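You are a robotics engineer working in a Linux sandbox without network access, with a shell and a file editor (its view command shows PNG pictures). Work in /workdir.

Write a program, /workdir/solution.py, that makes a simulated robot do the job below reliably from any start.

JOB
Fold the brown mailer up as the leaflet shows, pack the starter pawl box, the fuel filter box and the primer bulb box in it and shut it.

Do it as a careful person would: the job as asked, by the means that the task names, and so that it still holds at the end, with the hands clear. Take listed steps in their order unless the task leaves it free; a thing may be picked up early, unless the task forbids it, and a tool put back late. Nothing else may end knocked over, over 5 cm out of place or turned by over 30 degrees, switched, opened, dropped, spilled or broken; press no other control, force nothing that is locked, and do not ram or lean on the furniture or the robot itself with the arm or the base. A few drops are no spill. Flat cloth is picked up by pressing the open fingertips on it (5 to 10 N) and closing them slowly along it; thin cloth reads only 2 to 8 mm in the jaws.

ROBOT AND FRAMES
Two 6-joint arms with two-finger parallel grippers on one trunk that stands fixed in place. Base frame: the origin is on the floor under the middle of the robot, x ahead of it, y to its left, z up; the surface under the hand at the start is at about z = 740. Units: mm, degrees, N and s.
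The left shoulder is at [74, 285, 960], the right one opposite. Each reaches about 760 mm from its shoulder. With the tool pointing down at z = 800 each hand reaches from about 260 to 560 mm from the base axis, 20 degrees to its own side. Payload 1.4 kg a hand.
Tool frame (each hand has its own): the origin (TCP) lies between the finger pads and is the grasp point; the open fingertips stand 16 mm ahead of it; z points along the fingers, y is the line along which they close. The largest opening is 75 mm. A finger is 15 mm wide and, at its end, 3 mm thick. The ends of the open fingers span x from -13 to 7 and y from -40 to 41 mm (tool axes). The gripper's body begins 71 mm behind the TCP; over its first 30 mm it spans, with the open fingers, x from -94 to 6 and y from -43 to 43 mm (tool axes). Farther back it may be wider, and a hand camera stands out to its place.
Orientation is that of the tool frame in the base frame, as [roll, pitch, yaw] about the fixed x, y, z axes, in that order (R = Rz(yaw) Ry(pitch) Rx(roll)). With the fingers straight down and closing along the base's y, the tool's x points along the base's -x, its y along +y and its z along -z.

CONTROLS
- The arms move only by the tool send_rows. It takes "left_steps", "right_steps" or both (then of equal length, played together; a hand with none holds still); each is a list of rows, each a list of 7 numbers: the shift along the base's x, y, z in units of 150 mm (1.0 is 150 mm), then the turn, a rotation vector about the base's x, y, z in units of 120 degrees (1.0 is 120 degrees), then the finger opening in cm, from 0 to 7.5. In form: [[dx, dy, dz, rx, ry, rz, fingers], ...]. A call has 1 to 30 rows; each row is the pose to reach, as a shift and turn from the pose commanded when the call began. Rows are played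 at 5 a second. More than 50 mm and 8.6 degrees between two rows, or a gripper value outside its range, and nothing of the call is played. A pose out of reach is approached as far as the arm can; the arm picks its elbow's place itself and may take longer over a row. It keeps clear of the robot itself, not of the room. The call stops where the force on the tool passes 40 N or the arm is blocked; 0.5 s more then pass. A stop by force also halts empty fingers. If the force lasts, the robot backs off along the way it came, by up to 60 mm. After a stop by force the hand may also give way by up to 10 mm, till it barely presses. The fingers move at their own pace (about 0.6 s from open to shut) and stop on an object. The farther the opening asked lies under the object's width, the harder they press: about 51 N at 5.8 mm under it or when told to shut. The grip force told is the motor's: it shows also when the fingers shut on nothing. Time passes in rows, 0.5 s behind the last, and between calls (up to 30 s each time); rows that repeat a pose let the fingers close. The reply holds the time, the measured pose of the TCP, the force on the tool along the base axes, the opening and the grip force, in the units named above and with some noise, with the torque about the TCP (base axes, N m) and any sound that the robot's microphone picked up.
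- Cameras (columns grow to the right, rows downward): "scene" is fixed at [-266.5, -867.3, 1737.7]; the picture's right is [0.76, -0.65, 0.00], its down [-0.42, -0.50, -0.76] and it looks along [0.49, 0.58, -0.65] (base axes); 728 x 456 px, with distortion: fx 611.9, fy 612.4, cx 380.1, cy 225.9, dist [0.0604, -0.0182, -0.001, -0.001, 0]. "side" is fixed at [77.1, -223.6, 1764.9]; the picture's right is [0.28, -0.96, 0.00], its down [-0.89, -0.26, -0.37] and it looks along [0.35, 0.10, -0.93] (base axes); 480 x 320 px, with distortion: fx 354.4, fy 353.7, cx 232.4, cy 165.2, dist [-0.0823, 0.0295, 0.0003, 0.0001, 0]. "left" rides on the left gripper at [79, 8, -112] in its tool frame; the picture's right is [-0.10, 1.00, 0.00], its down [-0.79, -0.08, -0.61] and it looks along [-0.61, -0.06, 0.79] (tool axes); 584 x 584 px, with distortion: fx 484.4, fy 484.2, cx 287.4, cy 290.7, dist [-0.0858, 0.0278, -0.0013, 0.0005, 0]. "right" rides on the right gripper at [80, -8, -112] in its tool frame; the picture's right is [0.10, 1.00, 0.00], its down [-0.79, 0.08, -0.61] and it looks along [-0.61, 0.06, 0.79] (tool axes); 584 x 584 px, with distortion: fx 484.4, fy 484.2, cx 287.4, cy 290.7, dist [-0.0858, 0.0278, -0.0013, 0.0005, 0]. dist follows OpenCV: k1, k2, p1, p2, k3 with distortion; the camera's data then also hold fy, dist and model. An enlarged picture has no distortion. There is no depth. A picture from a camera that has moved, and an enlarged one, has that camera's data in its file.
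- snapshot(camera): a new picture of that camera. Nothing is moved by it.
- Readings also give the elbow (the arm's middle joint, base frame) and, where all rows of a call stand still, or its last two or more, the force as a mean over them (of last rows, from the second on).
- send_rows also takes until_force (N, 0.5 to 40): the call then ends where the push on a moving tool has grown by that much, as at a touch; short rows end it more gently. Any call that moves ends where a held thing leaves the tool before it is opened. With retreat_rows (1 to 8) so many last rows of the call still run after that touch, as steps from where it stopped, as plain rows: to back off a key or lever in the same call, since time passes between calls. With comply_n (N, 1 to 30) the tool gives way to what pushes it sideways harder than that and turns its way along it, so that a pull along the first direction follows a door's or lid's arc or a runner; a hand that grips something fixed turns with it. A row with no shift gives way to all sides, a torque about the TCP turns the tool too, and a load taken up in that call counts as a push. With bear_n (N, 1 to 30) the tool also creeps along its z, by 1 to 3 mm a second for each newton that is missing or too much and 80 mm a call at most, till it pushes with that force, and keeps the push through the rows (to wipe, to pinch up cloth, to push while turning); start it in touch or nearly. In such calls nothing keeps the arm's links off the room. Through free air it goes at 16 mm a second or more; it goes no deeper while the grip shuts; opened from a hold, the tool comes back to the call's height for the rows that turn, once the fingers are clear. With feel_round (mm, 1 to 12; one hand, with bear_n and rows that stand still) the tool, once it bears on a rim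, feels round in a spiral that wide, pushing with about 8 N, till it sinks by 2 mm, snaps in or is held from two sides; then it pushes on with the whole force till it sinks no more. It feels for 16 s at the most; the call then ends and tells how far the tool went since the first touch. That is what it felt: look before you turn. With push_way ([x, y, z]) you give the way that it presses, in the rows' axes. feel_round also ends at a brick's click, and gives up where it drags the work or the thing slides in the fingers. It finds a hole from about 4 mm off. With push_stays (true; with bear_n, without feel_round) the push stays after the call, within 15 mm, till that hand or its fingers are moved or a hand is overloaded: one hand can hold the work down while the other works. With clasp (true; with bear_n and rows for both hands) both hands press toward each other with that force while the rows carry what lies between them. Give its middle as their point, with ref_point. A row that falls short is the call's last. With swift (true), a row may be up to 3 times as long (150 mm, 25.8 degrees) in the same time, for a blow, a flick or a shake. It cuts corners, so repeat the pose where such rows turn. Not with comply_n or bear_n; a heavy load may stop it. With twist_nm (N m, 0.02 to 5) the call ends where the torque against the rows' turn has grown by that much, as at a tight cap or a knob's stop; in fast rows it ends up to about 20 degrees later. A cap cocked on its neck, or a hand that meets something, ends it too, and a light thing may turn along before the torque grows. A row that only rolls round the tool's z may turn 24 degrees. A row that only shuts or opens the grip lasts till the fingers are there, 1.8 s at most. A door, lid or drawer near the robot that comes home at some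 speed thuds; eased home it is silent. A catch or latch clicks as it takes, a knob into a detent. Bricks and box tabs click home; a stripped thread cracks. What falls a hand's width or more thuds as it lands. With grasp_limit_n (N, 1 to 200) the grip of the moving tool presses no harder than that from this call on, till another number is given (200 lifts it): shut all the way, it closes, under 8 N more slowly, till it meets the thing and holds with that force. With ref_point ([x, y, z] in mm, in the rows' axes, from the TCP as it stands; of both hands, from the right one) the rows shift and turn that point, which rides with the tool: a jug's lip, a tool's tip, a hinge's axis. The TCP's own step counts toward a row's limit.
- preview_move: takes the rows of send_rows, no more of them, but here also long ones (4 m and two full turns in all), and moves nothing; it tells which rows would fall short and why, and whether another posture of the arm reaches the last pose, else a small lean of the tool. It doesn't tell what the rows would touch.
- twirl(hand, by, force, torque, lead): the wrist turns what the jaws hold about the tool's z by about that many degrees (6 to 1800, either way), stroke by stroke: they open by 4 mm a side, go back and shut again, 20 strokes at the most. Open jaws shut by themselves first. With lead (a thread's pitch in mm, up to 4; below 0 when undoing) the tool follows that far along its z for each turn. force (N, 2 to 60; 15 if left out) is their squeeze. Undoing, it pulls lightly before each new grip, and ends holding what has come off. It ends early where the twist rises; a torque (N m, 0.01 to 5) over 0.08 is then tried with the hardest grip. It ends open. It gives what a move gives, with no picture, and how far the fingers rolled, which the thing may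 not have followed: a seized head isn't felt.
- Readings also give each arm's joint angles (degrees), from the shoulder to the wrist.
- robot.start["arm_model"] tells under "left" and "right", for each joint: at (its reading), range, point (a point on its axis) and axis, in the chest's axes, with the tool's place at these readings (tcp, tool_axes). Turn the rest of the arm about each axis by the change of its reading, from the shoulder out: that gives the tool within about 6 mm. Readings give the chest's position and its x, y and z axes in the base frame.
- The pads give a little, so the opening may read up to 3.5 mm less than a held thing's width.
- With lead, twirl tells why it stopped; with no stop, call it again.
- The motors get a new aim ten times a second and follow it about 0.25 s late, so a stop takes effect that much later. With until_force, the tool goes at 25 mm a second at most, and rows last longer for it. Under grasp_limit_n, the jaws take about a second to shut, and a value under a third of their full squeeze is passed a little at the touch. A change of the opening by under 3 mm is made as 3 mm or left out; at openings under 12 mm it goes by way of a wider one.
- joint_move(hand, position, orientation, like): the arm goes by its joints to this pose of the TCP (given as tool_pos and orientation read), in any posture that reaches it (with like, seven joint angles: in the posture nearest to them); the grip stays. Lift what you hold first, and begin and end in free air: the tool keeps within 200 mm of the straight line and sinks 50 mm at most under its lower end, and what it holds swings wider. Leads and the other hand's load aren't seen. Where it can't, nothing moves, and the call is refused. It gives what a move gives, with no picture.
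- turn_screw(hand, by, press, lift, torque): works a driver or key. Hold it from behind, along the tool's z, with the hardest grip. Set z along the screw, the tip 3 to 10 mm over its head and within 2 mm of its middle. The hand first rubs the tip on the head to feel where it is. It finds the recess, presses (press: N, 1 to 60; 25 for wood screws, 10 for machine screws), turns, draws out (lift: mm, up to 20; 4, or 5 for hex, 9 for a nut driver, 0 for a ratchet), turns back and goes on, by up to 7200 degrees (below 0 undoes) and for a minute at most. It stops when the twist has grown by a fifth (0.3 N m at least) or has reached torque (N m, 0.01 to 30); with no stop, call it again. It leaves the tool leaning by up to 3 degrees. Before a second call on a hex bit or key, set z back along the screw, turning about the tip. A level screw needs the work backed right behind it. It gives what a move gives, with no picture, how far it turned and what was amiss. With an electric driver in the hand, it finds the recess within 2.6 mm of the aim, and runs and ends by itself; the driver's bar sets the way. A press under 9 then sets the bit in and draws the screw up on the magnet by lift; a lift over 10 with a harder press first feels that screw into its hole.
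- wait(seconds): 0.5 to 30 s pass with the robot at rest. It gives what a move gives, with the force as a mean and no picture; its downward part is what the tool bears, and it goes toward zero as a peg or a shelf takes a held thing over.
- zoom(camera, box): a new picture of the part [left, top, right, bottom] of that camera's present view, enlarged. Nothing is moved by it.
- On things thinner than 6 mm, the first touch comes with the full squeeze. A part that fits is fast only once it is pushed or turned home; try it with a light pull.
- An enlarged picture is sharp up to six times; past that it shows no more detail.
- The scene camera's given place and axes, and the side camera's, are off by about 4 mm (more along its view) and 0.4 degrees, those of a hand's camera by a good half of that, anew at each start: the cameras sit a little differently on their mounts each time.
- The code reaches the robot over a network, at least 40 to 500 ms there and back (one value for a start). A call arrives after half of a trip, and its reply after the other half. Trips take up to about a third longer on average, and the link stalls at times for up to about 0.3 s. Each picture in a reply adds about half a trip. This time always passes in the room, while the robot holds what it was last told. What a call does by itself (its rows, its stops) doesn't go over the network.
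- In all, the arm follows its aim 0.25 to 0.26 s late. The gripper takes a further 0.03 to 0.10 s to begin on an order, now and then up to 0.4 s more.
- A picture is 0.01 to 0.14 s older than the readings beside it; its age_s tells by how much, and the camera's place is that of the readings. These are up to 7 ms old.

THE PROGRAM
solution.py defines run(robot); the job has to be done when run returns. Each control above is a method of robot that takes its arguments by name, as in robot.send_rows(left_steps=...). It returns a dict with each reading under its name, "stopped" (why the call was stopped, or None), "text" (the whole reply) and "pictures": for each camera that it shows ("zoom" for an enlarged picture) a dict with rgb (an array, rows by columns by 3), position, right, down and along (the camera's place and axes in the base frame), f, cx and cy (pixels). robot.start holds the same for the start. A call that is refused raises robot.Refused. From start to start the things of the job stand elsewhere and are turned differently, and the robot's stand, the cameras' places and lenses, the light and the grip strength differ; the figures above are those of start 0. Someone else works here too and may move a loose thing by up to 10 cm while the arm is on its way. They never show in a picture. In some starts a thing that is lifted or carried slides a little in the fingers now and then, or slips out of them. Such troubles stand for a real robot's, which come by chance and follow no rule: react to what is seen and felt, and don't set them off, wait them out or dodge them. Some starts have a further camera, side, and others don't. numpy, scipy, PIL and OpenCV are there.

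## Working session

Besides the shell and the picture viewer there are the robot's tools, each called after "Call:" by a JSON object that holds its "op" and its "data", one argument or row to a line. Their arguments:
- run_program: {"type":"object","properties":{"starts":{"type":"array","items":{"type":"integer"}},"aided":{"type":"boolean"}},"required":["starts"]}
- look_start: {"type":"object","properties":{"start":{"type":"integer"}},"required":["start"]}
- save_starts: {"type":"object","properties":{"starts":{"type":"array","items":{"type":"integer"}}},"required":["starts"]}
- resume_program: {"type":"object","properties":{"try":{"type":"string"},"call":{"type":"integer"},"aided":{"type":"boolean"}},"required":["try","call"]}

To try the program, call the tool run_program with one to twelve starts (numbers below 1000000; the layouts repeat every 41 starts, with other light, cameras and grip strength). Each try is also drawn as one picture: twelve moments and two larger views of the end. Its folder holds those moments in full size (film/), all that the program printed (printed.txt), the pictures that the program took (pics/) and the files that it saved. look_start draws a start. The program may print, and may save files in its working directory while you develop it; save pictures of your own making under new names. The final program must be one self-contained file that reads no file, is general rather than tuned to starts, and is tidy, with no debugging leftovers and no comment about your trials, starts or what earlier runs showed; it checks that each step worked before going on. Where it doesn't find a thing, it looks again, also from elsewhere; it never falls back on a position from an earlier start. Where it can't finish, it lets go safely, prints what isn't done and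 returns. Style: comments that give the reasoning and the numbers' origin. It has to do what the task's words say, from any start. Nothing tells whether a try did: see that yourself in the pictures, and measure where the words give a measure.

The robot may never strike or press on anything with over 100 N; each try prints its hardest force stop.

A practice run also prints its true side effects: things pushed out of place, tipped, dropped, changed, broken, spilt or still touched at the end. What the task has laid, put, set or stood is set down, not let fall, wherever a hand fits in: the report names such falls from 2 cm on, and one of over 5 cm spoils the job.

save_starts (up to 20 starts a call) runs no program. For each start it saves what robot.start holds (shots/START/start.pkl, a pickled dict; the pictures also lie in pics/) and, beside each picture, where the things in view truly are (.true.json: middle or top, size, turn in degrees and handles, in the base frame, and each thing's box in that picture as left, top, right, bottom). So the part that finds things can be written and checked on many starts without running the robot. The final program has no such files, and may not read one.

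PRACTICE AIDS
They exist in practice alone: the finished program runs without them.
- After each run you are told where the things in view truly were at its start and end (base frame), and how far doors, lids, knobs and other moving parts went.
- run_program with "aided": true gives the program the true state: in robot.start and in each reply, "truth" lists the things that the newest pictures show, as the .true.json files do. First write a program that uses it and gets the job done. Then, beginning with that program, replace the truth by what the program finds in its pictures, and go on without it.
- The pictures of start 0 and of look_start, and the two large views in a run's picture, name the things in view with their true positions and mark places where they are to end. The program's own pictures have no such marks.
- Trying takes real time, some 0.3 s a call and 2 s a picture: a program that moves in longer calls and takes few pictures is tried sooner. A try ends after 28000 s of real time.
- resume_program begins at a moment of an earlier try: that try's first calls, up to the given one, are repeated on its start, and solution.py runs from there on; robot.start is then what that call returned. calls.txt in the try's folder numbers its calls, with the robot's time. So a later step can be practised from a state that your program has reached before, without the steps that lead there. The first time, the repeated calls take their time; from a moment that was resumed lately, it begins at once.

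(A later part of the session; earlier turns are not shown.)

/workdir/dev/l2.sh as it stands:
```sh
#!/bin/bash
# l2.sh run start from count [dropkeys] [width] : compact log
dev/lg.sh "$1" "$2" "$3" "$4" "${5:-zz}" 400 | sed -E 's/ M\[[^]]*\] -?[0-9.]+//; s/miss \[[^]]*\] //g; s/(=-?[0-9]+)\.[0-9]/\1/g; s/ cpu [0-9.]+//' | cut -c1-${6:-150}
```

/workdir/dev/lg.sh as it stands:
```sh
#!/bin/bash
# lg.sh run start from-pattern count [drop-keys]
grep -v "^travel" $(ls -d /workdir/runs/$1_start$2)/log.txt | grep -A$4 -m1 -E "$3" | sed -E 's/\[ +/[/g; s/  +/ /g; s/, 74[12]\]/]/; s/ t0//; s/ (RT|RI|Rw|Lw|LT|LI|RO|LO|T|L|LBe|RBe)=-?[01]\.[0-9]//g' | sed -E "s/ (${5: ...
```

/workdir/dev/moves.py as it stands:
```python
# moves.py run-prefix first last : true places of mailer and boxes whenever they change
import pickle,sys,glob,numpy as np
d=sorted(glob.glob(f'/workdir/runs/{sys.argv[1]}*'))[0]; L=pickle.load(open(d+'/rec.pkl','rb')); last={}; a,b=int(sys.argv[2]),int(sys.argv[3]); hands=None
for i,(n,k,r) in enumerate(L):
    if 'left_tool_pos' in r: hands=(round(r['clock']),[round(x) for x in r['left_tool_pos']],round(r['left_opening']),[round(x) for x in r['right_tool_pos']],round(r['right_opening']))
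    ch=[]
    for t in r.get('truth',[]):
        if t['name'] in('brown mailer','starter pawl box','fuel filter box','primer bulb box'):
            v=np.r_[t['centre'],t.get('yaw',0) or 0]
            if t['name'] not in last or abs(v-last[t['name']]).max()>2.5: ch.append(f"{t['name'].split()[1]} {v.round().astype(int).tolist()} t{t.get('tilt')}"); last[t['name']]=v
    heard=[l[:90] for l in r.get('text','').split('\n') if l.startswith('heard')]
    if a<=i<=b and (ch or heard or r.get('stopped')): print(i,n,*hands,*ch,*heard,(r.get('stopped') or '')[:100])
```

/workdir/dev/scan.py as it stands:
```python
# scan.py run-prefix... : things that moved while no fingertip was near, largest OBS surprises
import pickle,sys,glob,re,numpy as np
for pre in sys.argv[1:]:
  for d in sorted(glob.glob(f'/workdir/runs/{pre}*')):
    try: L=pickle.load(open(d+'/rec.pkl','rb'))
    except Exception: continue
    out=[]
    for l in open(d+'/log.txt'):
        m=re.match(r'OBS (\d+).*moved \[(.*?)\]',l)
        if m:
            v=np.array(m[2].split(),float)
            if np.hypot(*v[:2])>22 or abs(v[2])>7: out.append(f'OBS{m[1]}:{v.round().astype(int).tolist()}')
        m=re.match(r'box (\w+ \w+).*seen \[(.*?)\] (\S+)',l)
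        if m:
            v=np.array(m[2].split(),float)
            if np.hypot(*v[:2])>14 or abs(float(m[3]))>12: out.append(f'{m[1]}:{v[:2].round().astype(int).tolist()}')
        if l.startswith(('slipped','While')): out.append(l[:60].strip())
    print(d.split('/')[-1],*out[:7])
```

Call:
{"op": "run_program", "data": {
  "starts": [82,83,84,85,86,87,88,89,90,91],
  "aided": true
}}

```text
start 82: the program ran to its end; ended at 926 s after 558 calls; force stops 0; side effects: none; picture: runs/091_start82/film.png
truly, at the start (base frame, mm): brown mailer middle [355.0, -188.0, 741.0], turned -112.0 degrees; starter pawl box middle [293.0, 105.0, 751.0], turned -110.0 degrees; brown mailer inside top [359.0, -190.0, 743.0], turned -112.0 degrees; fuel filter box middle [525.0, 61.0, 752.0], turned 7.0 degrees; primer bulb box middle [555.0, -469.0, 750.0], turned -143.0 degrees; brown mailer left front ear middle [319.0, -45.0, 741.0], turned to -0.0 degrees (shut 90.0, open 0.0); brown mailer right outer wall middle [308.0, -309.0, 741.0], turned to -0.0 degrees (shut 90.0, open 0.0); brown mailer right front ear middle [231.0, -268.0, 741.0], turned to -0.0 degrees (shut 90.0, open 0.0); brown mailer front wall middle [274.0, -156.0, 741.0], turned to 0.0 degrees (shut 90.0, open 0.0); brown mailer right wall top middle [295.0, -342.0, 741.0], turned to 0.0 degrees (shut 90.0, open 0.0); brown mailer right back ear middle [392.0, -332.0, 741.0], turned to 0.0 degrees (shut 90.0, open 0.0); brown mailer right inner wall middle [282.0, -374.0, 741.0], turned to 0.0 degrees (shut 90.0, open 0.0); brown mailer back wall middle [437.0, -221.0, 741.0], turned to -0.0 degrees (shut 90.0, open 0.0); brown mailer left outer wall middle [403.0, -68.0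, 741.0], turned to -0.0 degrees (shut 90.0, open 0.0); brown mailer left wall top middle [416.0, -35.0, 741.0], turned to 0.0 degrees (shut 90.0, open 0.0); brown mailer left inner wall middle [429.0, -3.0, 741.0], turned to 0.0 degrees (shut 90.0, open 0.0)
truly, at the end (base frame, mm): brown mailer middle [370.0, -2.0, 741.0], turned -90.0 degrees; fuel filter box middle [378.0, 10.0, 755.0], turned -1.0 degrees; primer bulb box middle [373.0, -51.0, 753.0], turned 180.0 degrees; brown mailer right wall top middle [369.0, -97.0, 804.0], turned to 92.8 degrees (shut 90.0, open 0.0); brown mailer left wall top middle [370.0, 93.0, 804.0], turned to 92.2 degrees (shut 90.0, open 0.0); brown mailer right lid wing middle [371.0, -90.0, 779.0], turned to 89.0 degrees (shut 90.0, open 0.0); brown mailer right outer wall middle [369.0, -101.0, 773.0], turned to 89.6 degrees (shut 90.0, open 0.0); brown mailer left lid wing middle [372.0, 85.0, 779.0], turned to 89.0 degrees (shut 90.0, open 0.0); brown mailer left outer wall middle [370.0, 96.0, 773.0], turned to 89.6 degrees (shut 90.0, open 0.0); brown mailer right front ear middle [338.0, -97.0, 772.0], turned to 89.5 degrees (shut 90.0, open 0.0); brown mailer right inner wall middle [369.0, -94.0, 773.0], turned to 86.5 degrees (shut 90.0, open 0.0); brown mailer left front ear middle [339.0, 93.0, 772.0], turned to 89.5 degrees (shut 90.0, open 0.0); brown mailer left inner wall middle [370.0, 89.0, 773.0], turned to 87.1 degrees (shut 90.0, open 0.0); brown mailer left back ear middle [401.0, 93.0, 771.0], turned to 89.5 degrees (shut 90.0, open 0.0); brown mailer lid middle [370.0, -2.0, 802.0], turned to 91.5 degrees (shut 90.0, open 0.0); brown mailer front wall middle [313.0, -2.0, 773.0], turned to 89.3 degrees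 (shut 90.0, open 0.0)
truly, parts that move: brown mailer left front ear turns from 90 (shut) to 0 (open) degrees: -0 at the start, -32.3 to 162.6 on the way, 89.5 at the end; brown mailer right outer wall turns from 90 (shut) to 0 (open) degrees: -0 at the start, -0 to 90.4 on the way, 89.6 at the end; brown mailer right front ear turns from 90 (shut) to 0 (open) degrees: -0 at the start, -32.3 to 171.1 on the way, 89.5 at the end; brown mailer front wall turns from 90 (shut) to 0 (open) degrees: 0 at the start, 0 to 149.6 on the way, 89.3 at the end; brown mailer right wall top turns from 90 (shut) to 0 (open) degrees: 0 at the start, 0 to 97.9 on the way, 92.8 at the end; brown mailer right back ear turns from 90 (shut) to 0 (open) degrees: 0 at the start, -27.3 to 154.4 on the way, 89.5 at the end; brown mailer right inner wall turns from 90 (shut) to 0 (open) degrees: 0 at the start, 0 to 110.1 on the way, 86.5 at the end; brown mailer back wall turns from 90 (shut) to 0 (open) degrees: -0 at the start, -0 to 147.4 on the way, 90.9 at the end

start 83: the program ran to its end; ended at 968 s after 514 calls; force stops 0; side effects: none; picture: runs/091_start83/film.png
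truly, at the start (base frame, mm): brown mailer middle [434.0, -120.0, 741.0], turned -112.0 degrees; starter pawl box middle [461.0, 239.0, 751.0], turned -129.0 degrees; brown mailer inside top [438.0, -122.0, 743.0], turned -112.0 degrees; fuel filter box middle [360.0, 203.0, 752.0], turned -105.0 degrees; primer bulb box middle [481.0, -471.0, 750.0], turned 18.0 degrees; brown mailer right wall top middle [373.0, -273.0, 741.0], turned to 0.0 degrees (shut 90.0, open 0.0); brown mailer right inner wall middle [361.0, -305.0, 741.0], turned to 0.0 degrees (shut 90.0, open 0.0); brown mailer right outer wall middle [386.0, -241.0, 741.0], turned to -0.0 degrees (shut 90.0, open 0.0); brown mailer right front ear middle [309.0, -200.0, 741.0], turned to -0.0 degrees (shut 90.0, open 0.0); brown mailer right back ear middle [470.0, -264.0, 741.0], turned to 0.0 degrees (shut 90.0, open 0.0); brown mailer left front ear middle [398.0, 23.0, 741.0], turned to -0.0 degrees (shut 90.0, open 0.0); brown mailer front wall middle [353.0, -88.0, 741.0], turned to 0.0 degrees (shut 90.0, open 0.0); brown mailer right lid wing middle [556.0, -287.0, 741.0], turned to 0.0 degrees (shut 90.0, open 0.0); brown mailer back wall middle [516.0, -153.0, 741.0], turned to -0.0 degrees (shut 90.0, open 0.0); brown mailer left wall top middle [495.0, 33.0, 741.0], turned to 0.0 degrees (shut 90.0, open 0.0); brown mailer left outer wall middle [482.0, 1.0, 741.0], turned to -0.0 degrees (shut 90.0, open 0.0)
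truly, at the end (base frame, mm): brown mailer middle [380.0, -3.0, 741.0], turned -92.0 degrees; starter pawl box middle [393.0, 54.0, 754.0], turned 176.0 degrees; brown mailer inside top [384.0, -3.0, 743.0], turned -92.0 degrees; primer bulb box middle [387.0, -57.0, 753.0], turned -2.0 degrees; brown mailer left wall top middle [383.0, 92.0, 804.0], turned to 92.9 degrees (shut 90.0, open 0.0); brown mailer right wall top middle [376.0, -98.0, 805.0], turned to 89.6 degrees (shut 90.0, open 0.0); brown mailer left lid wing middle [384.0, 84.0, 779.0], turned to 89.0 degrees (shut 90.0, open 0.0); brown mailer left outer wall middle [383.0, 95.0, 773.0], turned to 89.6 degrees (shut 90.0, open 0.0); brown mailer left front ear middle [351.0, 93.0, 772.0], turned to 89.5 degrees (shut 90.0, open 0.0); brown mailer right lid wing middle [378.0, -90.0, 779.0], turned to 89.1 degrees (shut 90.0, open 0.0); brown mailer right outer wall middle [376.0, -102.0, 773.0], turned to 89.6 degrees (shut 90.0, open 0.0); brown mailer left inner wall middle [383.0, 88.0, 773.0], turned to 86.4 degrees (shut 90.0, open 0.0); brown mailer right front ear middle [344.0, -97.0, 772.0], turned to 89.5 degrees (shut 90.0, open 0.0); brown mailer right inner wall middle [376.0, -94.0, 774.0], turned to 89.8 degrees (shut 90.0, open 0.0); brown mailer right back ear middle [407.0, -99.0, 771.0], turned to 89.5 degrees (shut 90.0, open 0.0); brown mailer left back ear middle [414.0, 91.0, 771.0], turned to 89.5 degrees (shut 90.0, open 0.0)
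truly, parts that move: brown mailer right wall top turns from 90 (shut) to 0 (open) degrees: 0 at the start, 0 to 95.2 on the way, 89.6 at the end; brown mailer right inner wall turns from 90 (shut) to 0 (open) degrees: 0 at the start, 0 to 110.3 on the way, 89.8 at the end; brown mailer right outer wall turns from 90 (shut) to 0 (open) degrees: -0 at the start, -0.2 to 90.4 on the way, 89.6 at the end; brown mailer right front ear turns from 90 (shut) to 0 (open) degrees: -0 at the start, -31.9 to 168.1 on the way, 89.5 at the end; brown mailer right back ear turns from 90 (shut) to 0 (open) degrees: 0 at the start, -23.5 to 148.6 on the way, 89.5 at the end; brown mailer left front ear turns from 90 (shut) to 0 (open) degrees: -0 at the start, -31.9 to 165.1 on the way, 89.5 at the end; brown mailer front wall turns from 90 (shut) to 0 (open) degrees: 0 at the start, 0 to 149.4 on the way, 89.4 at the end; brown mailer right lid wing turns from 90 (shut) to 0 (open) degrees: 0 at the start, 0 to 165.1 on the way, 89.1 at the end

start 84: the program ran to its end; ended at 1039 s after 537 calls; force stops 0; side effects: none; picture: runs/091_start84/film.png
truly, at the start (base frame, mm): brown mailer middle [376.0, -56.0, 741.0], turned 164.0 degrees; starter pawl box middle [261.0, 216.0, 751.0], turned 105.0 degrees; brown mailer inside top [375.0, -60.0, 743.0], turned 164.0 degrees; fuel filter box middle [390.0, 234.0, 752.0], turned -103.0 degrees; primer bulb box middle [212.0, -384.0, 750.0], turned -133.0 degrees; brown mailer lid middle [328.0, -224.0, 741.0], turned to -0.0 degrees (shut 90.0, open 0.0); brown mailer back wall middle [352.0, -141.0, 741.0], turned to -0.0 degrees (shut 90.0, open 0.0); brown mailer right front ear middle [285.0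, 60.0, 741.0], turned to -0.0 degrees (shut 90.0, open 0.0); brown mailer left lid wing middle [434.0, -255.0, 741.0], turned to 0.0 degrees (shut 90.0, open 0.0); brown mailer front wall middle [400.0, 28.0, 741.0], turned to 0.0 degrees (shut 90.0, open 0.0); brown mailer tuck flap middle [305.0, -303.0, 741.0], turned to -0.0 degrees (shut 90.0, open 0.0); brown mailer left back ear middle [467.0, -173.0, 741.0], turned to 0.0 degrees (shut 90.0, open 0.0); brown mailer right lid wing middle [222.0, -194.0, 741.0], turned to 0.0 degrees (shut 90.0, open 0.0); brown mailer right back ear middle [237.0, -106.0, 741.0], turned to 0.0 degrees (shut 90.0, open 0.0); brown mailer right outer wall middle [251.0, -20.0, 741.0], turned to -0.0 degrees (shut 90.0, open 0.0); brown mailer right wall top middle [217.0, -11.0, 741.0], turned to 0.0 degrees (shut 90.0, open 0.0)
truly, at the end (base frame, mm): brown mailer middle [394.0, -8.0, 741.0], turned -92.0 degrees; starter pawl box middle [403.0, 49.0, 754.0], turned 178.0 degrees; brown mailer inside top [398.0, -8.0, 743.0], turned -92.0 degrees; fuel filter box middle [400.0, 3.0, 755.0], turned -3.0 degrees; primer bulb box middle [397.0, -60.0, 753.0], turned 179.0 degrees; brown mailer right wall top middle [391.0, -103.0, 805.0], turned to 90.1 degrees (shut 90.0, open 0.0); brown mailer left wall top middle [397.0, 87.0, 804.0], turned to 93.6 degrees (shut 90.0, open 0.0); brown mailer right lid wing middle [392.0, -96.0, 779.0], turned to 89.1 degrees (shut 90.0, open 0.0); brown mailer right outer wall middle [391.0, -107.0, 773.0], turned to 89.6 degrees (shut 90.0, open 0.0); brown mailer right front ear middle [359.0, -102.0, 772.0], turned to 89.5 degrees (shut 90.0, open 0.0); brown mailer right inner wall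 middle [391.0, -100.0, 774.0], turned to 89.3 degrees (shut 90.0, open 0.0); brown mailer left lid wing middle [398.0, 79.0, 779.0], turned to 89.0 degrees (shut 90.0, open 0.0); brown mailer left outer wall middle [397.0, 90.0, 773.0], turned to 89.6 degrees (shut 90.0, open 0.0); brown mailer left front ear middle [365.0, 88.0, 772.0], turned to 89.5 degrees (shut 90.0, open 0.0); brown mailer left inner wall middle [397.0, 83.0, 773.0], turned to 85.7 degrees (shut 90.0, open 0.0); brown mailer right back ear middle [422.0, -104.0, 771.0], turned to 89.5 degrees (shut 90.0, open 0.0)
truly, parts that move: brown mailer lid turns from 90 (shut) to 0 (open) degrees: -0 at the start, -15.4 to 91.3 on the way, 91.3 at the end; brown mailer back wall turns from 90 (shut) to 0 (open) degrees: -0 at the start, -0 to 145.3 on the way, 91.1 at the end; brown mailer right front ear turns from 90 (shut) to 0 (open) degrees: -0 at the start, -31.9 to 169.1 on the way, 89.5 at the end; brown mailer left lid wing turns from 90 (shut) to 0 (open) degrees: 0 at the start, 0 to 166.6 on the way, 89 at the end; brown mailer front wall turns from 90 (shut) to 0 (open) degrees: 0 at the start, 0 to 149.4 on the way, 89.2 at the end; brown mailer tuck flap turns from 90 (shut) to 0 (open) degrees: -0 at the start, -1.4 to 122.3 on the way, 88.3 at the end; brown mailer left back ear turns from 90 (shut) to 0 (open) degrees: 0 at the start, -20.8 to 152.4 on the way, 89.5 at the end; brown mailer right lid wing turns from 90 (shut) to 0 (open) degrees: 0 at the start, 0 to 167 on the way, 89.1 at the end

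start 85: the program ran to its end; ended at 903 s after 543 calls; force stops 0; side effects: none; picture: runs/091_start85/film.png
truly, at the start (base frame, mm): brown mailer middle [440.0, -225.0, 741.0], turned -58.0 degrees; starter pawl box middle [491.0, 197.0, 751.0], turned -70.0 degrees; brown mailer inside top [443.0, -223.0, 743.0], turned -58.0 degrees; fuel filter box middle [394.0, 303.0, 752.0], turned -64.0 degrees; primer bulb box middle [600.0, -518.0, 750.0], turned -67.0 degrees; brown mailer front wall middle [366.0, -271.0, 741.0], turned to 0.0 degrees (shut 90.0, open 0.0); brown mailer left front ear middle [303.0, -169.0, 741.0], turned to -0.0 degrees (shut 90.0, open 0.0); brown mailer left outer wall middle [371.0, -114.0, 741.0], turned to -0.0 degrees (shut 90.0, open 0.0); brown mailer right front ear middle [430.0, -372.0, 741.0], turned to -0.0 degrees (shut 90.0, open 0.0); brown mailer left wall top middle [353.0, -85.0, 741.0], turned to 0.0 degrees (shut 90.0, open 0.0); brown mailer back wall middle [515.0, -178.0, 741.0], turned to -0.0 degrees (shut 90.0, open 0.0); brown mailer right outer wall middle [509.0, -335.0, 741.0], turned to -0.0 degrees (shut 90.0, open 0.0); brown mailer left back ear middle [450.0, -77.0, 741.0], turned to 0.0 degrees (shut 90.0, open 0.0); brown mailer left inner wall middle [335.0, -56.0, 741.0], turned to 0.0 degrees (shut 90.0, open 0.0); brown mailer right wall top middle [527.0, -365.0, 741.0], turned to 0.0 degrees (shut 90.0, open 0.0); brown mailer right back ear middle [577.0, -281.0, 741.0], turned to 0.0 degrees (shut 90.0, open 0.0)
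truly, at the end (base frame, mm): brown mailer middle [376.0, -6.0, 741.0], turned -91.0 degrees; starter pawl box middle [380.0, 54.0, 754.0], turned -1.0 degrees; brown mailer inside top [380.0, -6.0, 743.0], turned -91.0 degrees; fuel filter box middle [383.0, 6.0, 755.0], turned -1.0 degrees; primer bulb box middle [385.0, -58.0, 753.0], turned 0.0 degrees; brown mailer right wall top middle [375.0, -101.0, 805.0], turned to 89.3 degrees (shut 90.0, open 0.0); brown mailer left wall top middle [377.0, 90.0, 804.0], turned to 93.1 degrees (shut 90.0, open 0.0); brown mailer right lid wing middle [376.0, -93.0, 779.0], turned to 89.1 degrees (shut 90.0, open 0.0); brown mailer right outer wall middle [375.0, -104.0, 773.0], turned to 89.6 degrees (shut 90.0, open 0.0); brown mailer right front ear middle [343.0, -100.0, 772.0], turned to 89.5 degrees (shut 90.0, open 0.0); brown mailer right inner wall middle [375.0, -97.0, 774.0], turned to 90.0 degrees (shut 90.0, open 0.0); brown mailer left outer wall middle [377.0, 93.0, 773.0], turned to 89.6 degrees (shut 90.0, open 0.0); brown mailer left lid wing middle [378.0, 82.0, 779.0], turned to 89.7 degrees (shut 90.0, open 0.0); brown mailer left front ear middle [346.0, 90.0, 772.0], turned to 89.5 degrees (shut 90.0, open 0.0); brown mailer right back ear middle [406.0, -101.0, 771.0], turned to 89.5 degrees (shut 90.0, open 0.0); brown mailer left inner wall middle [377.0, 86.0, 773.0], turned to 86.3 degrees (shut 90.0, open 0.0)
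truly, parts that move: brown mailer front wall turns from 90 (shut) to 0 (open) degrees: 0 at the start, 0 to 144.3 on the way, 89.3 at the end; brown mailer left front ear turns from 90 (shut) to 0 (open) degrees: -0 at the start, -17.6 to 167 on the way, 89.5 at the end; brown mailer left outer wall turns from 90 (shut) to 0 (open) degrees: -0 at the start, -2 to 90.4 on the way, 89.6 at the end; brown mailer right front ear turns from 90 (shut) to 0 (open) degrees: -0 at the start, -17.6 to 166.5 on the way, 89.5 at the end; brown mailer left wall top turns from 90 (shut) to 0 (open) degrees: 0 at the start, 0 to 99.4 on the way, 93.1 at the end; brown mailer back wall turns from 90 (shut) to 0 (open) degrees: -0 at the start, -0 to 147.4 on the way, 90.9 at the end; brown mailer right outer wall turns from 90 (shut) to 0 (open) degrees: -0 at the start, -0 to 90.4 on the way, 89.6 at the end; brown mailer left back ear turns from 90 (shut) to 0 (open) degrees: 0 at the start, -27.3 to 148.7 on the way, 89.5 at the end

start 86: the program ran to its end; ended at 954 s after 557 calls; force stops 1, the hardest at 40 N; side effects: none; picture: runs/091_start86/film.png
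truly, at the start (base frame, mm): brown mailer middle [269.0, -171.0, 741.0], turned -102.0 degrees; starter pawl box middle [410.0, 63.0, 751.0], turned -111.0 degrees; brown mailer inside top [273.0, -172.0, 743.0], turned -102.0 degrees; fuel filter box middle [283.0, 246.0, 752.0], turned 57.0 degrees; primer bulb box middle [463.0, -578.0, 750.0], turned 18.0 degrees; brown mailer left inner wall middle [311.0, 23.0, 741.0], turned to 0.0 degrees (shut 90.0, open 0.0); brown mailer left wall top middle [303.0, -10.0, 741.0], turned to 0.0 degrees (shut 90.0, open 0.0); brown mailer right back ear middle [328.0, -307.0, 741.0], turned to 0.0 degrees (shut 90.0, open 0.0); brown mailer left outer wall middle [296.0, -44.0, 741.0], turned to -0.0 degrees (shut 90.0, open 0.0); brown mailer right outer wall middle [241.0, -298.0, 741.0], turned to -0.0 degrees (shut 90.0, open 0.0); brown mailer left front ear middle [209.0, -36.0, 741.0], turned to -0.0 degrees (shut 90.0, open 0.0); brown mailer back wall middle [355.0, -190.0, 741.0], turned to -0.0 degrees (shut 90.0, open 0.0); brown mailer right wall top middle [234.0, -332.0, 741.0], turned to 0.0 degrees (shut 90.0, open 0.0); brown mailer right inner wall middle [227.0, -366.0, 741.0], turned to 0.0 degrees (shut 90.0, open 0.0); brown mailer right lid wing middle [416.0, -316.0, 741.0], turned to 0.0 degrees (shut 90.0, open 0.0); brown mailer left back ear middle [379.0, -72.0, 741.0], turned to 0.0 degrees (shut 90.0, open 0.0)
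truly, at the end (base frame, mm): brown mailer middle [388.0, -3.0, 741.0], turned -89.0 degrees; starter pawl box middle [396.0, 55.0, 754.0], turned 1.0 degrees; brown mailer inside top [392.0, -3.0, 743.0], turned -89.0 degrees; fuel filter box middle [396.0, 8.0, 755.0], turned 1.0 degrees; primer bulb box middle [396.0, -59.0, 753.0], turned 4.0 degrees; brown mailer left wall top middle [386.0, 92.0, 804.0], turned to 92.3 degrees (shut 90.0, open 0.0); brown mailer right wall top middle [390.0, -99.0, 805.0], turned to 86.1 degrees (shut 90.0, open 0.0); brown mailer left lid wing middle [388.0, 84.0, 779.0], turned to 89.0 degrees (shut 90.0, open 0.0); brown mailer left outer wall middle [386.0, 95.0, 773.0], turned to 89.6 degrees (shut 90.0, open 0.0); brown mailer right lid wing middle [391.0, -91.0, 779.0], turned to 89.1 degrees (shut 90.0, open 0.0); brown mailer right outer wall middle [390.0, -102.0, 773.0], turned to 89.6 degrees (shut 90.0, open 0.0); brown mailer left front ear middle [355.0, 91.0, 772.0], turned to 89.5 degrees (shut 90.0, open 0.0); brown mailer right inner wall middle [390.0, -95.0, 774.0], turned to 93.2 degrees (shut 90.0, open 0.0); brown mailer left inner wall middle [386.0, 88.0, 773.0], turned to 87.1 degrees (shut 90.0, open 0.0); brown mailer left back ear middle [417.0, 92.0, 771.0], turned to 89.5 degrees (shut 90.0, open 0.0); brown mailer right back ear middle [421.0, -98.0, 771.0], turned to 89.5 degrees (shut 90.0, open 0.0)
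truly, parts that move: brown mailer left inner wall turns from 90 (shut) to 0 (open) degrees: 0 at the start, 0 to 107.2 on the way, 87.1 at the end; brown mailer left wall top turns from 90 (shut) to 0 (open) degrees: 0 at the start, 0 to 99.2 on the way, 92.3 at the end; brown mailer right back ear turns from 90 (shut) to 0 (open) degrees: 0 at the start, -24.9 to 146.8 on the way, 89.5 at the end; brown mailer left outer wall turns from 90 (shut) to 0 (open) degrees: -0 at the start, -0 to 90.4 on the way, 89.6 at the end; brown mailer right outer wall turns from 90 (shut) to 0 (open) degrees: -0 at the start, -0 to 90.4 on the way, 89.6 at the end; brown mailer left front ear turns from 90 (shut) to 0 (open) degrees: -0 at the start, -28.8 to 170.2 on the way, 89.5 at the end; brown mailer back wall turns from 90 (shut) to 0 (open) degrees: -0 at the start, -0 to 146.8 on the way, 90.9 at the end; brown mailer right wall top turns from 90 (shut) to 0 (open) degrees: 0 at the start, 0 to 96.4 on the way, 86.1 at the end

start 87: the program ran to its end; ended at 909 s after 526 calls; force stops 0; side effects: none; picture: runs/091_start87/film.png
truly, at the start (base frame, mm): brown mailer middle [361.0, -79.0, 741.0], turned -127.0 degrees; starter pawl box middle [651.0, 85.0, 751.0], turned -15.0 degrees; brown mailer inside top [364.0, -82.0, 743.0], turned -127.0 degrees; fuel filter box middle [286.0, 221.0, 752.0], turned -111.0 degrees; primer bulb box middle [522.0, -359.0, 750.0], turned 24.0 degrees; brown mailer left front ear middle [365.0, 69.0, 741.0], turned to -0.0 degrees (shut 90.0, open 0.0); brown mailer front wall middle [291.0, -26.0, 741.0], turned to 0.0 degrees (shut 90.0, open 0.0); brown mailer left outer wall middle [440.0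, 24.0, 741.0], turned to -0.0 degrees (shut 90.0, open 0.0); brown mailer left wall top middle [461.0, 52.0, 741.0], turned to 0.0 degrees (shut 90.0, open 0.0); brown mailer left inner wall middle [482.0, 79.0, 741.0], turned to 0.0 degrees (shut 90.0, open 0.0); brown mailer right outer wall middle [282.0, -183.0, 741.0], turned to -0.0 degrees (shut 90.0, open 0.0); brown mailer right wall top middle [261.0, -210.0, 741.0], turned to 0.0 degrees (shut 90.0, open 0.0); brown mailer right inner wall middle [240.0, -238.0, 741.0], turned to 0.0 degrees (shut 90.0, open 0.0); brown mailer right front ear middle [219.0, -122.0, 741.0], turned to -0.0 degrees (shut 90.0, open 0.0); brown mailer right back ear middle [357.0, -227.0, 741.0], turned to 0.0 degrees (shut 90.0, open 0.0); brown mailer left back ear middle [503.0, -37.0, 741.0], turned to 0.0 degrees (shut 90.0, open 0.0)
truly, at the end (base frame, mm): brown mailer middle [400.0, -8.0, 741.0], turned -89.0 degrees; starter pawl box middle [408.0, 52.0, 754.0], turned 1.0 degrees; brown mailer inside top [404.0, -8.0, 743.0], turned -89.0 degrees; fuel filter box middle [409.0, 4.0, 755.0], turned 0.0 degrees; primer bulb box middle [409.0, -59.0, 753.0], turned 1.0 degrees; brown mailer right wall top middle [401.0, -103.0, 804.0], turned to 91.9 degrees (shut 90.0, open 0.0); brown mailer left wall top middle [399.0, 87.0, 804.0], turned to 93.4 degrees (shut 90.0, open 0.0); brown mailer right lid wing middle [402.0, -95.0, 779.0], turned to 89.1 degrees (shut 90.0, open 0.0); brown mailer right outer wall middle [401.0, -107.0, 773.0], turned to 89.6 degrees (shut 90.0, open 0.0); brown mailer right front ear middle [369.0, -104.0, 772.0], turned to 89.5 degrees (shut 90.0, open 0.0); brown mailer left lid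 wing middle [400.0, 79.0, 779.0], turned to 89.0 degrees (shut 90.0, open 0.0); brown mailer left outer wall middle [399.0, 90.0, 773.0], turned to 89.6 degrees (shut 90.0, open 0.0); brown mailer right inner wall middle [401.0, -99.0, 773.0], turned to 87.5 degrees (shut 90.0, open 0.0); brown mailer left front ear middle [367.0, 87.0, 772.0], turned to 89.5 degrees (shut 90.0, open 0.0); brown mailer left inner wall middle [399.0, 83.0, 773.0], turned to 85.9 degrees (shut 90.0, open 0.0); brown mailer left back ear middle [430.0, 87.0, 771.0], turned to 89.5 degrees (shut 90.0, open 0.0)
truly, parts that move: brown mailer left front ear turns from 90 (shut) to 0 (open) degrees: -0 at the start, -26.8 to 164.8 on the way, 89.5 at the end; brown mailer front wall turns from 90 (shut) to 0 (open) degrees: 0 at the start, 0 to 147.6 on the way, 89.2 at the end; brown mailer left outer wall turns from 90 (shut) to 0 (open) degrees: -0 at the start, -0 to 90.4 on the way, 89.6 at the end; brown mailer left wall top turns from 90 (shut) to 0 (open) degrees: 0 at the start, 0 to 99.3 on the way, 93.4 at the end; brown mailer left inner wall turns from 90 (shut) to 0 (open) degrees: 0 at the start, 0 to 107.9 on the way, 85.9 at the end; brown mailer right outer wall turns from 90 (shut) to 0 (open) degrees: -0 at the start, -0 to 90.4 on the way, 89.6 at the end; brown mailer right wall top turns from 90 (shut) to 0 (open) degrees: 0 at the start, 0 to 95.1 on the way, 91.9 at the end; brown mailer right inner wall turns from 90 (shut) to 0 (open) degrees: 0 at the start, 0 to 109.6 on the way, 87.5 at the end

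start 88: the program ran to its end; ended at 1064 s after 576 calls; force stops 0; side effects: none; picture: runs/091_start88/film.png
truly, at the start (base frame, mm): brown mailer middle [401.0, -264.0, 741.0], turned 46.0 degrees; starter pawl box middle [326.0, 58.0, 751.0], turned -97.0 degrees; brown mailer inside top [398.0, -261.0, 743.0], turned 46.0 degrees; fuel filter box middle [486.0, 42.0, 752.0], turned -88.0 degrees; primer bulb box middle [4.0, -571.0, 750.0], turned 76.0 degrees; brown mailer left wall top middle [287.0, -384.0, 741.0], turned to 0.0 degrees (shut 90.0, open 0.0); brown mailer left outer wall middle [311.0, -358.0, 741.0], turned to -0.0 degrees (shut 90.0, open 0.0); brown mailer left inner wall middle [264.0, -408.0, 741.0], turned to 0.0 degrees (shut 90.0, open 0.0); brown mailer left front ear middle [381.0, -411.0, 741.0], turned to -0.0 degrees (shut 90.0, open 0.0); brown mailer left back ear middle [255.0, -291.0, 741.0], turned to 0.0 degrees (shut 90.0, open 0.0); brown mailer tuck flap middle [215.0, -87.0, 741.0], turned to -0.0 degrees (shut 90.0, open 0.0); brown mailer right lid wing middle [350.0, -64.0, 741.0], turned to 0.0 degrees (shut 90.0, open 0.0); brown mailer lid middle [275.0, -144.0, 741.0], turned to -0.0 degrees (shut 90.0, open 0.0); leaflet middle [478.0, -545.0, 873.0], turned -127.0 degrees; brown mailer front wall middle [464.0, -325.0, 741.0], turned to 0.0 degrees (shut 90.0, open 0.0); brown mailer back wall middle [337.0, -203.0, 741.0], turned to -0.0 degrees (shut 90.0, open 0.0)
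truly, at the end (base frame, mm): brown mailer middle [385.0, 1.0, 741.0], turned -99.0 degrees; starter pawl box middle [398.0, 56.0, 754.0], turned -9.0 degrees; brown mailer inside top [389.0, 0.0, 743.0], turned -99.0 degrees; fuel filter box middle [391.0, 2.0, 755.0], turned 171.0 degrees; brown mailer left wall top middle [399.0, 95.0, 804.0], turned to 93.6 degrees (shut 90.0, open 0.0); brown mailer right wall top middle [371.0, -94.0, 805.0], turned to 89.0 degrees (shut 90.0, open 0.0); brown mailer left lid wing middle [399.0, 87.0, 779.0], turned to 89.0 degrees (shut 90.0, open 0.0); brown mailer left outer wall middle [400.0, 98.0, 773.0], turned to 89.6 degrees (shut 90.0, open 0.0); brown mailer right lid wing middle [373.0, -86.0, 779.0], turned to 89.1 degrees (shut 90.0, open 0.0); brown mailer right outer wall middle [370.0, -97.0, 773.0], turned to 89.6 degrees (shut 90.0, open 0.0); brown mailer left front ear middle [368.0, 99.0, 772.0], turned to 89.5 degrees (shut 90.0, open 0.0); brown mailer left inner wall middle [398.0, 91.0, 773.0], turned to 85.8 degrees (shut 90.0, open 0.0); brown mailer right front ear middle [339.0, -89.0, 772.0], turned to 89.5 degrees (shut 90.0, open 0.0); brown mailer right inner wall middle [371.0, -90.0, 774.0], turned to 90.3 degrees (shut 90.0, open 0.0); brown mailer left back ear middle [430.0, 90.0, 771.0], turned to 89.5 degrees (shut 90.0, open 0.0); brown mailer right back ear middle [401.0, -98.0, 771.0], turned to 89.5 degrees (shut 90.0, open 0.0)
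truly, parts that move: brown mailer left wall top turns from 90 (shut) to 0 (open) degrees: 0 at the start, 0 to 99.3 on the way, 93.6 at the end; brown mailer left outer wall turns from 90 (shut) to 0 (open) degrees: -0 at the start, -0 to 90.4 on the way, 89.6 at the end; brown mailer left inner wall turns from 90 (shut) to 0 (open) degrees: 0 at the start, 0 to 107.4 on the way, 85.8 at the end; brown mailer left front ear turns from 90 (shut) to 0 (open) degrees: -0 at the start, -20.2 to 168.5 on the way, 89.5 at the end; brown mailer left back ear turns from 90 (shut) to 0 (open) degrees: 0 at the start, -27.8 to 154.2 on the way, 89.5 at the end; brown mailer tuck flap turns from 90 (shut) to 0 (open) degrees: -0 at the start, -1.9 to 122.6 on the way, 88.3 at the end; brown mailer right lid wing turns from 90 (shut) to 0 (open) degrees: 0 at the start, 0 to 167.8 on the way, 89.1 at the end; brown mailer lid turns from 90 (shut) to 0 (open) degrees: -0 at the start, -15 to 91.3 on the way, 91.3 at the end

start 89: the program ran to its end; ended at 1034 s after 563 calls; force stops 0; side effects: none; picture: runs/091_start89/film.png
truly, at the start (base frame, mm): brown mailer middle [443.0, 27.0, 741.0], turned -122.0 degrees; starter pawl box middle [673.0, 147.0, 751.0], turned -107.0 degrees; brown mailer inside top [446.0, 25.0, 743.0], turned -122.0 degrees; fuel filter box middle [668.0, 280.0, 752.0], turned 132.0 degrees; primer bulb box middle [401.0, -428.0, 750.0], turned -128.0 degrees; brown mailer left front ear middle [433.0, 175.0, 741.0], turned to -0.0 degrees (shut 90.0, open 0.0); brown mailer front wall middle [368.0, 74.0, 741.0], turned to 0.0 degrees (shut 90.0, open 0.0); brown mailer left outer wall middle [512.0, 137.0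, 741.0], turned to -0.0 degrees (shut 90.0, open 0.0); brown mailer right front ear middle [306.0, -29.0, 741.0], turned to -0.0 degrees (shut 90.0, open 0.0); brown mailer left wall top middle [530.0, 167.0, 741.0], turned to 0.0 degrees (shut 90.0, open 0.0); brown mailer right inner wall middle [337.0, -142.0, 741.0], turned to 0.0 degrees (shut 90.0, open 0.0); brown mailer right wall top middle [355.0, -113.0, 741.0], turned to 0.0 degrees (shut 90.0, open 0.0); brown mailer right outer wall middle [374.0, -83.0, 741.0], turned to -0.0 degrees (shut 90.0, open 0.0); brown mailer left inner wall middle [548.0, 196.0, 741.0], turned to 0.0 degrees (shut 90.0, open 0.0); brown mailer left back ear middle [580.0, 83.0, 741.0], turned to 0.0 degrees (shut 90.0, open 0.0); brown mailer right back ear middle [453.0, -121.0, 741.0], turned to 0.0 degrees (shut 90.0, open 0.0)
truly, at the end (base frame, mm): brown mailer middle [384.0, -6.0, 741.0], turned -89.0 degrees; starter pawl box middle [394.0, 53.0, 754.0], turned 179.0 degrees; brown mailer inside top [388.0, -6.0, 743.0], turned -89.0 degrees; fuel filter box middle [391.0, 3.0, 755.0], turned -180.0 degrees; primer bulb box middle [390.0, -61.0, 753.0], turned -179.0 degrees; brown mailer left wall top middle [383.0, 89.0, 805.0], turned to 89.1 degrees (shut 90.0, open 0.0); brown mailer right wall top middle [385.0, -101.0, 804.0], turned to 92.2 degrees (shut 90.0, open 0.0); brown mailer left lid wing middle [384.0, 81.0, 779.0], turned to 89.1 degrees (shut 90.0, open 0.0); brown mailer left outer wall middle [383.0, 93.0, 773.0], turned to 89.6 degrees (shut 90.0, open 0.0); brown mailer right lid wing middle [386.0, -93.0, 779.0], turned to 89.0 degrees (shut 90.0, open 0.0); brown mailer right outer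 wall middle [386.0, -104.0, 773.0], turned to 89.6 degrees (shut 90.0, open 0.0); brown mailer left front ear middle [351.0, 89.0, 772.0], turned to 89.5 degrees (shut 90.0, open 0.0); brown mailer left inner wall middle [383.0, 85.0, 774.0], turned to 90.2 degrees (shut 90.0, open 0.0); brown mailer right front ear middle [354.0, -101.0, 772.0], turned to 89.5 degrees (shut 90.0, open 0.0); brown mailer right inner wall middle [385.0, -97.0, 773.0], turned to 87.1 degrees (shut 90.0, open 0.0); brown mailer left back ear middle [414.0, 90.0, 771.0], turned to 89.5 degrees (shut 90.0, open 0.0)
truly, parts that move: brown mailer left front ear turns from 90 (shut) to 0 (open) degrees: -0 at the start, -29.2 to 168 on the way, 89.5 at the end; brown mailer front wall turns from 90 (shut) to 0 (open) degrees: 0 at the start, 0 to 148.8 on the way, 89.3 at the end; brown mailer left outer wall turns from 90 (shut) to 0 (open) degrees: -0 at the start, -0 to 90.4 on the way, 89.6 at the end; brown mailer right front ear turns from 90 (shut) to 0 (open) degrees: -0 at the start, -29.2 to 169.9 on the way, 89.5 at the end; brown mailer left wall top turns from 90 (shut) to 0 (open) degrees: 0 at the start, 0 to 99.2 on the way, 89.1 at the end; brown mailer right inner wall turns from 90 (shut) to 0 (open) degrees: 0 at the start, 0 to 109.5 on the way, 87.1 at the end; brown mailer right wall top turns from 90 (shut) to 0 (open) degrees: 0 at the start, 0 to 98.2 on the way, 92.2 at the end; brown mailer right outer wall turns from 90 (shut) to 0 (open) degrees: -0 at the start, -0 to 90.4 on the way, 89.6 at the end

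start 90: the program ran to its end; ended at 934 s after 544 calls; force stops 0; side effects: none; picture: runs/091_start90/film.png
truly, at the start (base frame, mm): brown mailer middle [503.0, -150.0, 741.0], turned 73.0 degrees; starter pawl box middle [501.0, 184.0, 751.0], turned -128.0 degrees; brown mailer inside top [500.0, -148.0, 743.0], turned 73.0 degrees; fuel filter box middle [410.0, 218.0, 752.0], turned -85.0 degrees; primer bulb box middle [381.0, -434.0, 750.0], turned -176.0 degrees; brown mailer right lid wing middle [369.0, 7.0, 741.0], turned to 0.0 degrees (shut 90.0, open 0.0); brown mailer left lid wing middle [304.0, -204.0, 741.0], turned to 0.0 degrees (shut 90.0, open 0.0); brown mailer lid middle [337.0, -99.0, 741.0], turned to -0.0 degrees (shut 90.0, open 0.0); brown mailer right back ear middle [456.0, -9.0, 741.0], turned to 0.0 degrees (shut 90.0, open 0.0); brown mailer tuck flap middle [258.0, -74.0, 741.0], turned to -0.0 degrees (shut 90.0, open 0.0); brown mailer left back ear middle [386.0, -239.0, 741.0], turned to 0.0 degrees (shut 90.0, open 0.0); brown mailer back wall middle [419.0, -124.0, 741.0], turned to -0.0 degrees (shut 90.0, open 0.0); brown mailer right wall top middle [552.0, 8.0, 741.0], turned to 0.0 degrees (shut 90.0, open 0.0); brown mailer right outer wall middle [541.0, -25.0, 741.0], turned to -0.0 degrees (shut 90.0, open 0.0); brown mailer left outer wall middle [465.0, -274.0, 741.0], turned to -0.0 degrees (shut 90.0, open 0.0); brown mailer right inner wall middle [562.0, 41.0, 741.0], turned to 0.0 degrees (shut 90.0, open 0.0)
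truly, at the end (base frame, mm): brown mailer middle [377.0, -7.0, 741.0], turned -91.0 degrees; starter pawl box middle [386.0, 53.0, 754.0], turned -179.0 degrees; brown mailer inside top [381.0, -7.0, 743.0], turned -91.0 degrees; fuel filter box middle [385.0, 5.0, 755.0], turned -1.0 degrees; primer bulb box middle [381.0, -60.0, 753.0], turned 180.0 degrees; brown mailer right wall top middle [376.0, -102.0, 804.0], turned to 93.7 degrees (shut 90.0, open 0.0); brown mailer left wall top middle [378.0, 89.0, 804.0], turned to 91.5 degrees (shut 90.0, open 0.0); brown mailer right lid wing middle [376.0, -94.0, 781.0], turned to 89.0 degrees (shut 90.0, open 0.0); brown mailer right outer wall middle [376.0, -105.0, 773.0], turned to 89.6 degrees (shut 90.0, open 0.0); brown mailer right front ear middle [344.0, -101.0, 772.0], turned to 89.5 degrees (shut 90.0, open 0.0); brown mailer right inner wall middle [376.0, -98.0, 773.0], turned to 85.7 degrees (shut 90.0, open 0.0); brown mailer right back ear middle [407.0, -102.0, 771.0], turned to 89.5 degrees (shut 90.0, open 0.0); brown mailer left lid wing middle [378.0, 81.0, 781.0], turned to 89.6 degrees (shut 90.0, open 0.0); brown mailer left outer wall middle [378.0, 92.0, 773.0], turned to 89.6 degrees (shut 90.0, open 0.0); brown mailer left front ear middle [346.0, 89.0, 772.0], turned to 89.5 degrees (shut 90.0, open 0.0); brown mailer left inner wall middle [378.0, 85.0, 773.0], turned to 87.8 degrees (shut 90.0, open 0.0)
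truly, parts that move: brown mailer right lid wing turns from 90 (shut) to 0 (open) degrees: 0 at the start, 0 to 165.9 on the way, 89 at the end; brown mailer left lid wing turns from 90 (shut) to 0 (open) degrees: 0 at the start, 0 to 166.5 on the way, 89.6 at the end; brown mailer lid turns from 90 (shut) to 0 (open) degrees: -0 at the start, -13.9 to 91.5 on the way, 89.6 at the end; brown mailer right back ear turns from 90 (shut) to 0 (open) degrees: 0 at the start, -25.6 to 157.5 on the way, 89.5 at the end; brown mailer tuck flap turns from 90 (shut) to 0 (open) degrees: -0 at the start, -1.4 to 131.6 on the way, 90 at the end; brown mailer left back ear turns from 90 (shut) to 0 (open) degrees: 0 at the start, -25.6 to 154.1 on the way, 89.5 at the end; brown mailer back wall turns from 90 (shut) to 0 (open) degrees: -0 at the start, -0.1 to 146.9 on the way, 90.9 at the end; brown mailer right wall top turns from 90 (shut) to 0 (open) degrees: 0 at the start, -0.1 to 98.5 on the way, 93.7 at the end

start 91: the program ran to its end; ended at 870 s after 540 calls; force stops 0; side effects: none; picture: runs/091_start91/film.png
truly, at the start (base frame, mm): brown mailer middle [442.0, -167.0, 741.0], turned 81.0 degrees; starter pawl box middle [240.0, 219.0, 751.0], turned 115.0 degrees; brown mailer inside top [438.0, -166.0, 743.0], turned 81.0 degrees; fuel filter box middle [538.0, 249.0, 752.0], turned -26.0 degrees; primer bulb box middle [330.0, -476.0, 750.0], turned 30.0 degrees; brown mailer right lid wing middle [287.0, -30.0, 741.0], turned to 0.0 degrees (shut 90.0, open 0.0); brown mailer right back ear middle [376.0, -35.0, 741.0], turned to 0.0 degrees (shut 90.0, open 0.0); brown mailer lid middle [270.0, -139.0, 741.0], turned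 to -0.0 degrees (shut 90.0, open 0.0); brown mailer back wall middle [355.0, -153.0, 741.0], turned to -0.0 degrees (shut 90.0, open 0.0); brown mailer left lid wing middle [252.0, -247.0, 741.0], turned to 0.0 degrees (shut 90.0, open 0.0); brown mailer left back ear middle [337.0, -271.0, 741.0], turned to 0.0 degrees (shut 90.0, open 0.0); brown mailer tuck flap middle [188.0, -125.0, 741.0], turned to -0.0 degrees (shut 90.0, open 0.0); brown mailer right wall top middle [469.0, -4.0, 741.0], turned to 0.0 degrees (shut 90.0, open 0.0); brown mailer right inner wall middle [474.0, 29.0, 741.0], turned to 0.0 degrees (shut 90.0, open 0.0); brown mailer right outer wall middle [463.0, -39.0, 741.0], turned to -0.0 degrees (shut 90.0, open 0.0); brown mailer left outer wall middle [421.0, -295.0, 741.0], turned to -0.0 degrees (shut 90.0, open 0.0)
truly, at the end (base frame, mm): brown mailer middle [369.0, 0.0, 741.0], turned -88.0 degrees; starter pawl box middle [377.0, 62.0, 754.0], turned -178.0 degrees; brown mailer inside top [373.0, 0.0, 743.0], turned -88.0 degrees; fuel filter box middle [378.0, 14.0, 755.0], turned 0.0 degrees; primer bulb box middle [378.0, -52.0, 753.0], turned 1.0 degrees; brown mailer left wall top middle [366.0, 95.0, 804.0], turned to 93.1 degrees (shut 90.0, open 0.0); brown mailer right wall top middle [372.0, -95.0, 804.0], turned to 93.6 degrees (shut 90.0, open 0.0); brown mailer left lid wing middle [367.0, 88.0, 779.0], turned to 89.0 degrees (shut 90.0, open 0.0); brown mailer left outer wall middle [366.0, 99.0, 773.0], turned to 89.6 degrees (shut 90.0, open 0.0); brown mailer right lid wing middle [373.0, -87.0, 779.0], turned to 89.3 degrees (shut 90.0, open 0.0); brown mailer right outer wall middle [372.0, -98.0, 773.0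], turned to 89.6 degrees (shut 90.0, open 0.0); brown mailer left inner wall middle [366.0, 92.0, 773.0], turned to 86.2 degrees (shut 90.0, open 0.0); brown mailer left front ear middle [334.0, 94.0, 772.0], turned to 89.5 degrees (shut 90.0, open 0.0); brown mailer right front ear middle [340.0, -96.0, 772.0], turned to 89.5 degrees (shut 90.0, open 0.0); brown mailer right inner wall middle [371.0, -91.0, 773.0], turned to 85.7 degrees (shut 90.0, open 0.0); brown mailer left back ear middle [397.0, 96.0, 771.0], turned to 89.5 degrees (shut 90.0, open 0.0)
truly, parts that move: brown mailer right lid wing turns from 90 (shut) to 0 (open) degrees: 0 at the start, -0.1 to 165.9 on the way, 89.3 at the end; brown mailer right back ear turns from 90 (shut) to 0 (open) degrees: 0 at the start, -21.7 to 151.6 on the way, 89.5 at the end; brown mailer lid turns from 90 (shut) to 0 (open) degrees: -0 at the start, -15.6 to 91.5 on the way, 91.5 at the end; brown mailer back wall turns from 90 (shut) to 0 (open) degrees: -0 at the start, -0 to 145.5 on the way, 90.9 at the end; brown mailer left lid wing turns from 90 (shut) to 0 (open) degrees: 0 at the start, 0 to 165.5 on the way, 89 at the end; brown mailer left back ear turns from 90 (shut) to 0 (open) degrees: 0 at the start, -21.7 to 149.7 on the way, 89.5 at the end; brown mailer tuck flap turns from 90 (shut) to 0 (open) degrees: -0 at the start, -1.4 to 126.5 on the way, 88.1 at the end; brown mailer right wall top turns from 90 (shut) to 0 (open) degrees: 0 at the start, 0 to 95 on the way, 93.6 at the end
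```

```bash
cd /workdir; python3 dev/scan.py 091 | sed -E 's/OBS(7|8|9|1[0-3])[0-9]:\[[^]]*\]//g' | cut -c1-200; grep -c "^DONE" runs/091*/log.txt | tr '\n' ' ' | sed 's/runs.091_start//g;s/.log.txt//g'; echo; grep -h "^While" runs/091*/log.txt | cut -c1-200; python3 dev/moves.py 091_start86 0 600 | grep stopped | cut -c1-160; dev/l2.sh 091 90 "^hooked" 20 "F B RT RI LO LT LI LFe RO" 150 | tail -20
```

```text
091_start82    
091_start83  
091_start84
091_start85 fuel filter:[9, -58] fuel filter:[5, -38]  
091_start86  While raising the front and back walls: a move was stopped:
091_start87  
091_start88 starter pawl:[74, -12]   
091_start89   
091_start90 fuel filter:[-55, 19] fuel filter:[-17, 5] 
091_start91 
82:1 83:1 84:1 85:1 86:1 87:1 88:1 89:1 90:1 91:1 
While raising the front and back walls: a move was stopped: stopped in row 1 (left hand): the force on the tool passed its limit at 40 N (the readings are from after the stop); the commanded pose is n
162 send_rows 286 [379, 49, 763] 5 [398, -186, 872] 70 stopped in row 1 (left hand): the force on the tool passed its limit at 40 N (the readings are from 
hooked l [0.8 35.2 147.8] F[0.1 0.2 -2. ] o42 F=90 B=90 L=2 T=125 RO=89 RT=93 RI=85 RFe=89 RBe=89 Rw=86 Lw=89
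lead [0. 0. 0.] l [1.3 18.4 143.8] F[0. -0.8 -1.4] o42 F=90 B=91 L=12 T=119 RT=93 LO=89 LT=91 LI=87 LBe=89 Rw=86 Lw=89
lead [-1.3 -2.8 3.3] l [2.4 2.8 136.4] F[0.2 -1. -2.4] o43 F=90 B=91 L=24 T=113 RT=93 LO=89 LT=91 LI=87 LBe=89 Rw=86 Lw=89
lead [0.1 -4.8 3.9] l [2.5 -8.1 125.7] F[1. -0.5 -4.4] o47 F=90 B=91 L=34 T=110 RT=93 LO=89 LT=91 LI=87 LFe=89 Rw=86 Lw=89
lead [3. -6.7 2.9] l [3.7 -13.3 108. ] F[0.7 -0.1 -3.2] o50 F=90 B=91 L=45 T=116 RT=93 LO=89 LT=91 LI=87 LFe=89 Rw=88 Lw=89
lead [4.2 -7.8 4.9] l [4.2 -15.7 92.8] F[-0.1 -0.2 -1. ] o50 F=90 B=91 L=54 T=124 RT=93 LO=89 LT=91 LI=87 LFe=89 Rw=88 Lw=89
lead [1.8 -8.6 8.1] l [4.6 -13.9 87.6] F[-0.4 -0.6 0.1] o48 F=90 B=91 L=54 T=131 RT=93 LO=89 LT=91 LI=87 LFe=89 Rw=88 Lw=89
lead [-5.6 -9.1 5.7] l [5. -15.9 81.2] F[-0.3 -1.2 0.7] o47 F=90 B=91 L=59 T=131 RT=93 LO=89 LT=91 LI=87 LFe=89 Rw=88 Lw=89
lead [-13.6 -9.3 -0.1] l [11.3 -37. 78.3] F[-0.5 -3.3 -0.7] o52 F=90 B=91 L=70 T=117 RT=93 LO=89 LT=91 LI=87 LFe=89 Rw=88 Lw=89
lead [-11.9 -5.1 -1.7] l [10.4 -44.2 77.4] F[-1.5 -2.1 0.1] o63 F=89 B=91 L=78 T=99 RT=93 LO=89 LT=91 LI=87 LFe=89 Rw=88 Lw=89
lead [-8.4 -1.5 0.4] l [8.9 -48.5 80.3] F[-1.2 -1.2 0.2] o75 F=89 B=91 L=80 T=98 RT=93 LO=89 LT=91 LI=87 LFe=89 Rw=88 Lw=89
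press 6 l [9.1 -47.8 72.2] F[-0.7 0.5 -1.7] o75 F=89 B=90 L=91 T=88 RT=93 LO=89 LT=91 LI=87 LFe=89 Rw=89 Lw=89
press 14 l [9.8 -47.1 73.3] F[-0.7 0.4 -10. ] o74 F=89 B=90 L=91 T=88 RT=93 LO=89 LT=91 LI=87 LFe=89 Rw=89 Lw=89
OBS 544 [380.8 -9.5 -91. ] moved [-18.3 -7.4 -1.1] err [3.8 -2.5 -0. ] fit 0.019 back 91/nan lid 90/nan tuck 90/nan
CHECKPOINT s11 clock 933.2 calls 544
DONE 933.2
```

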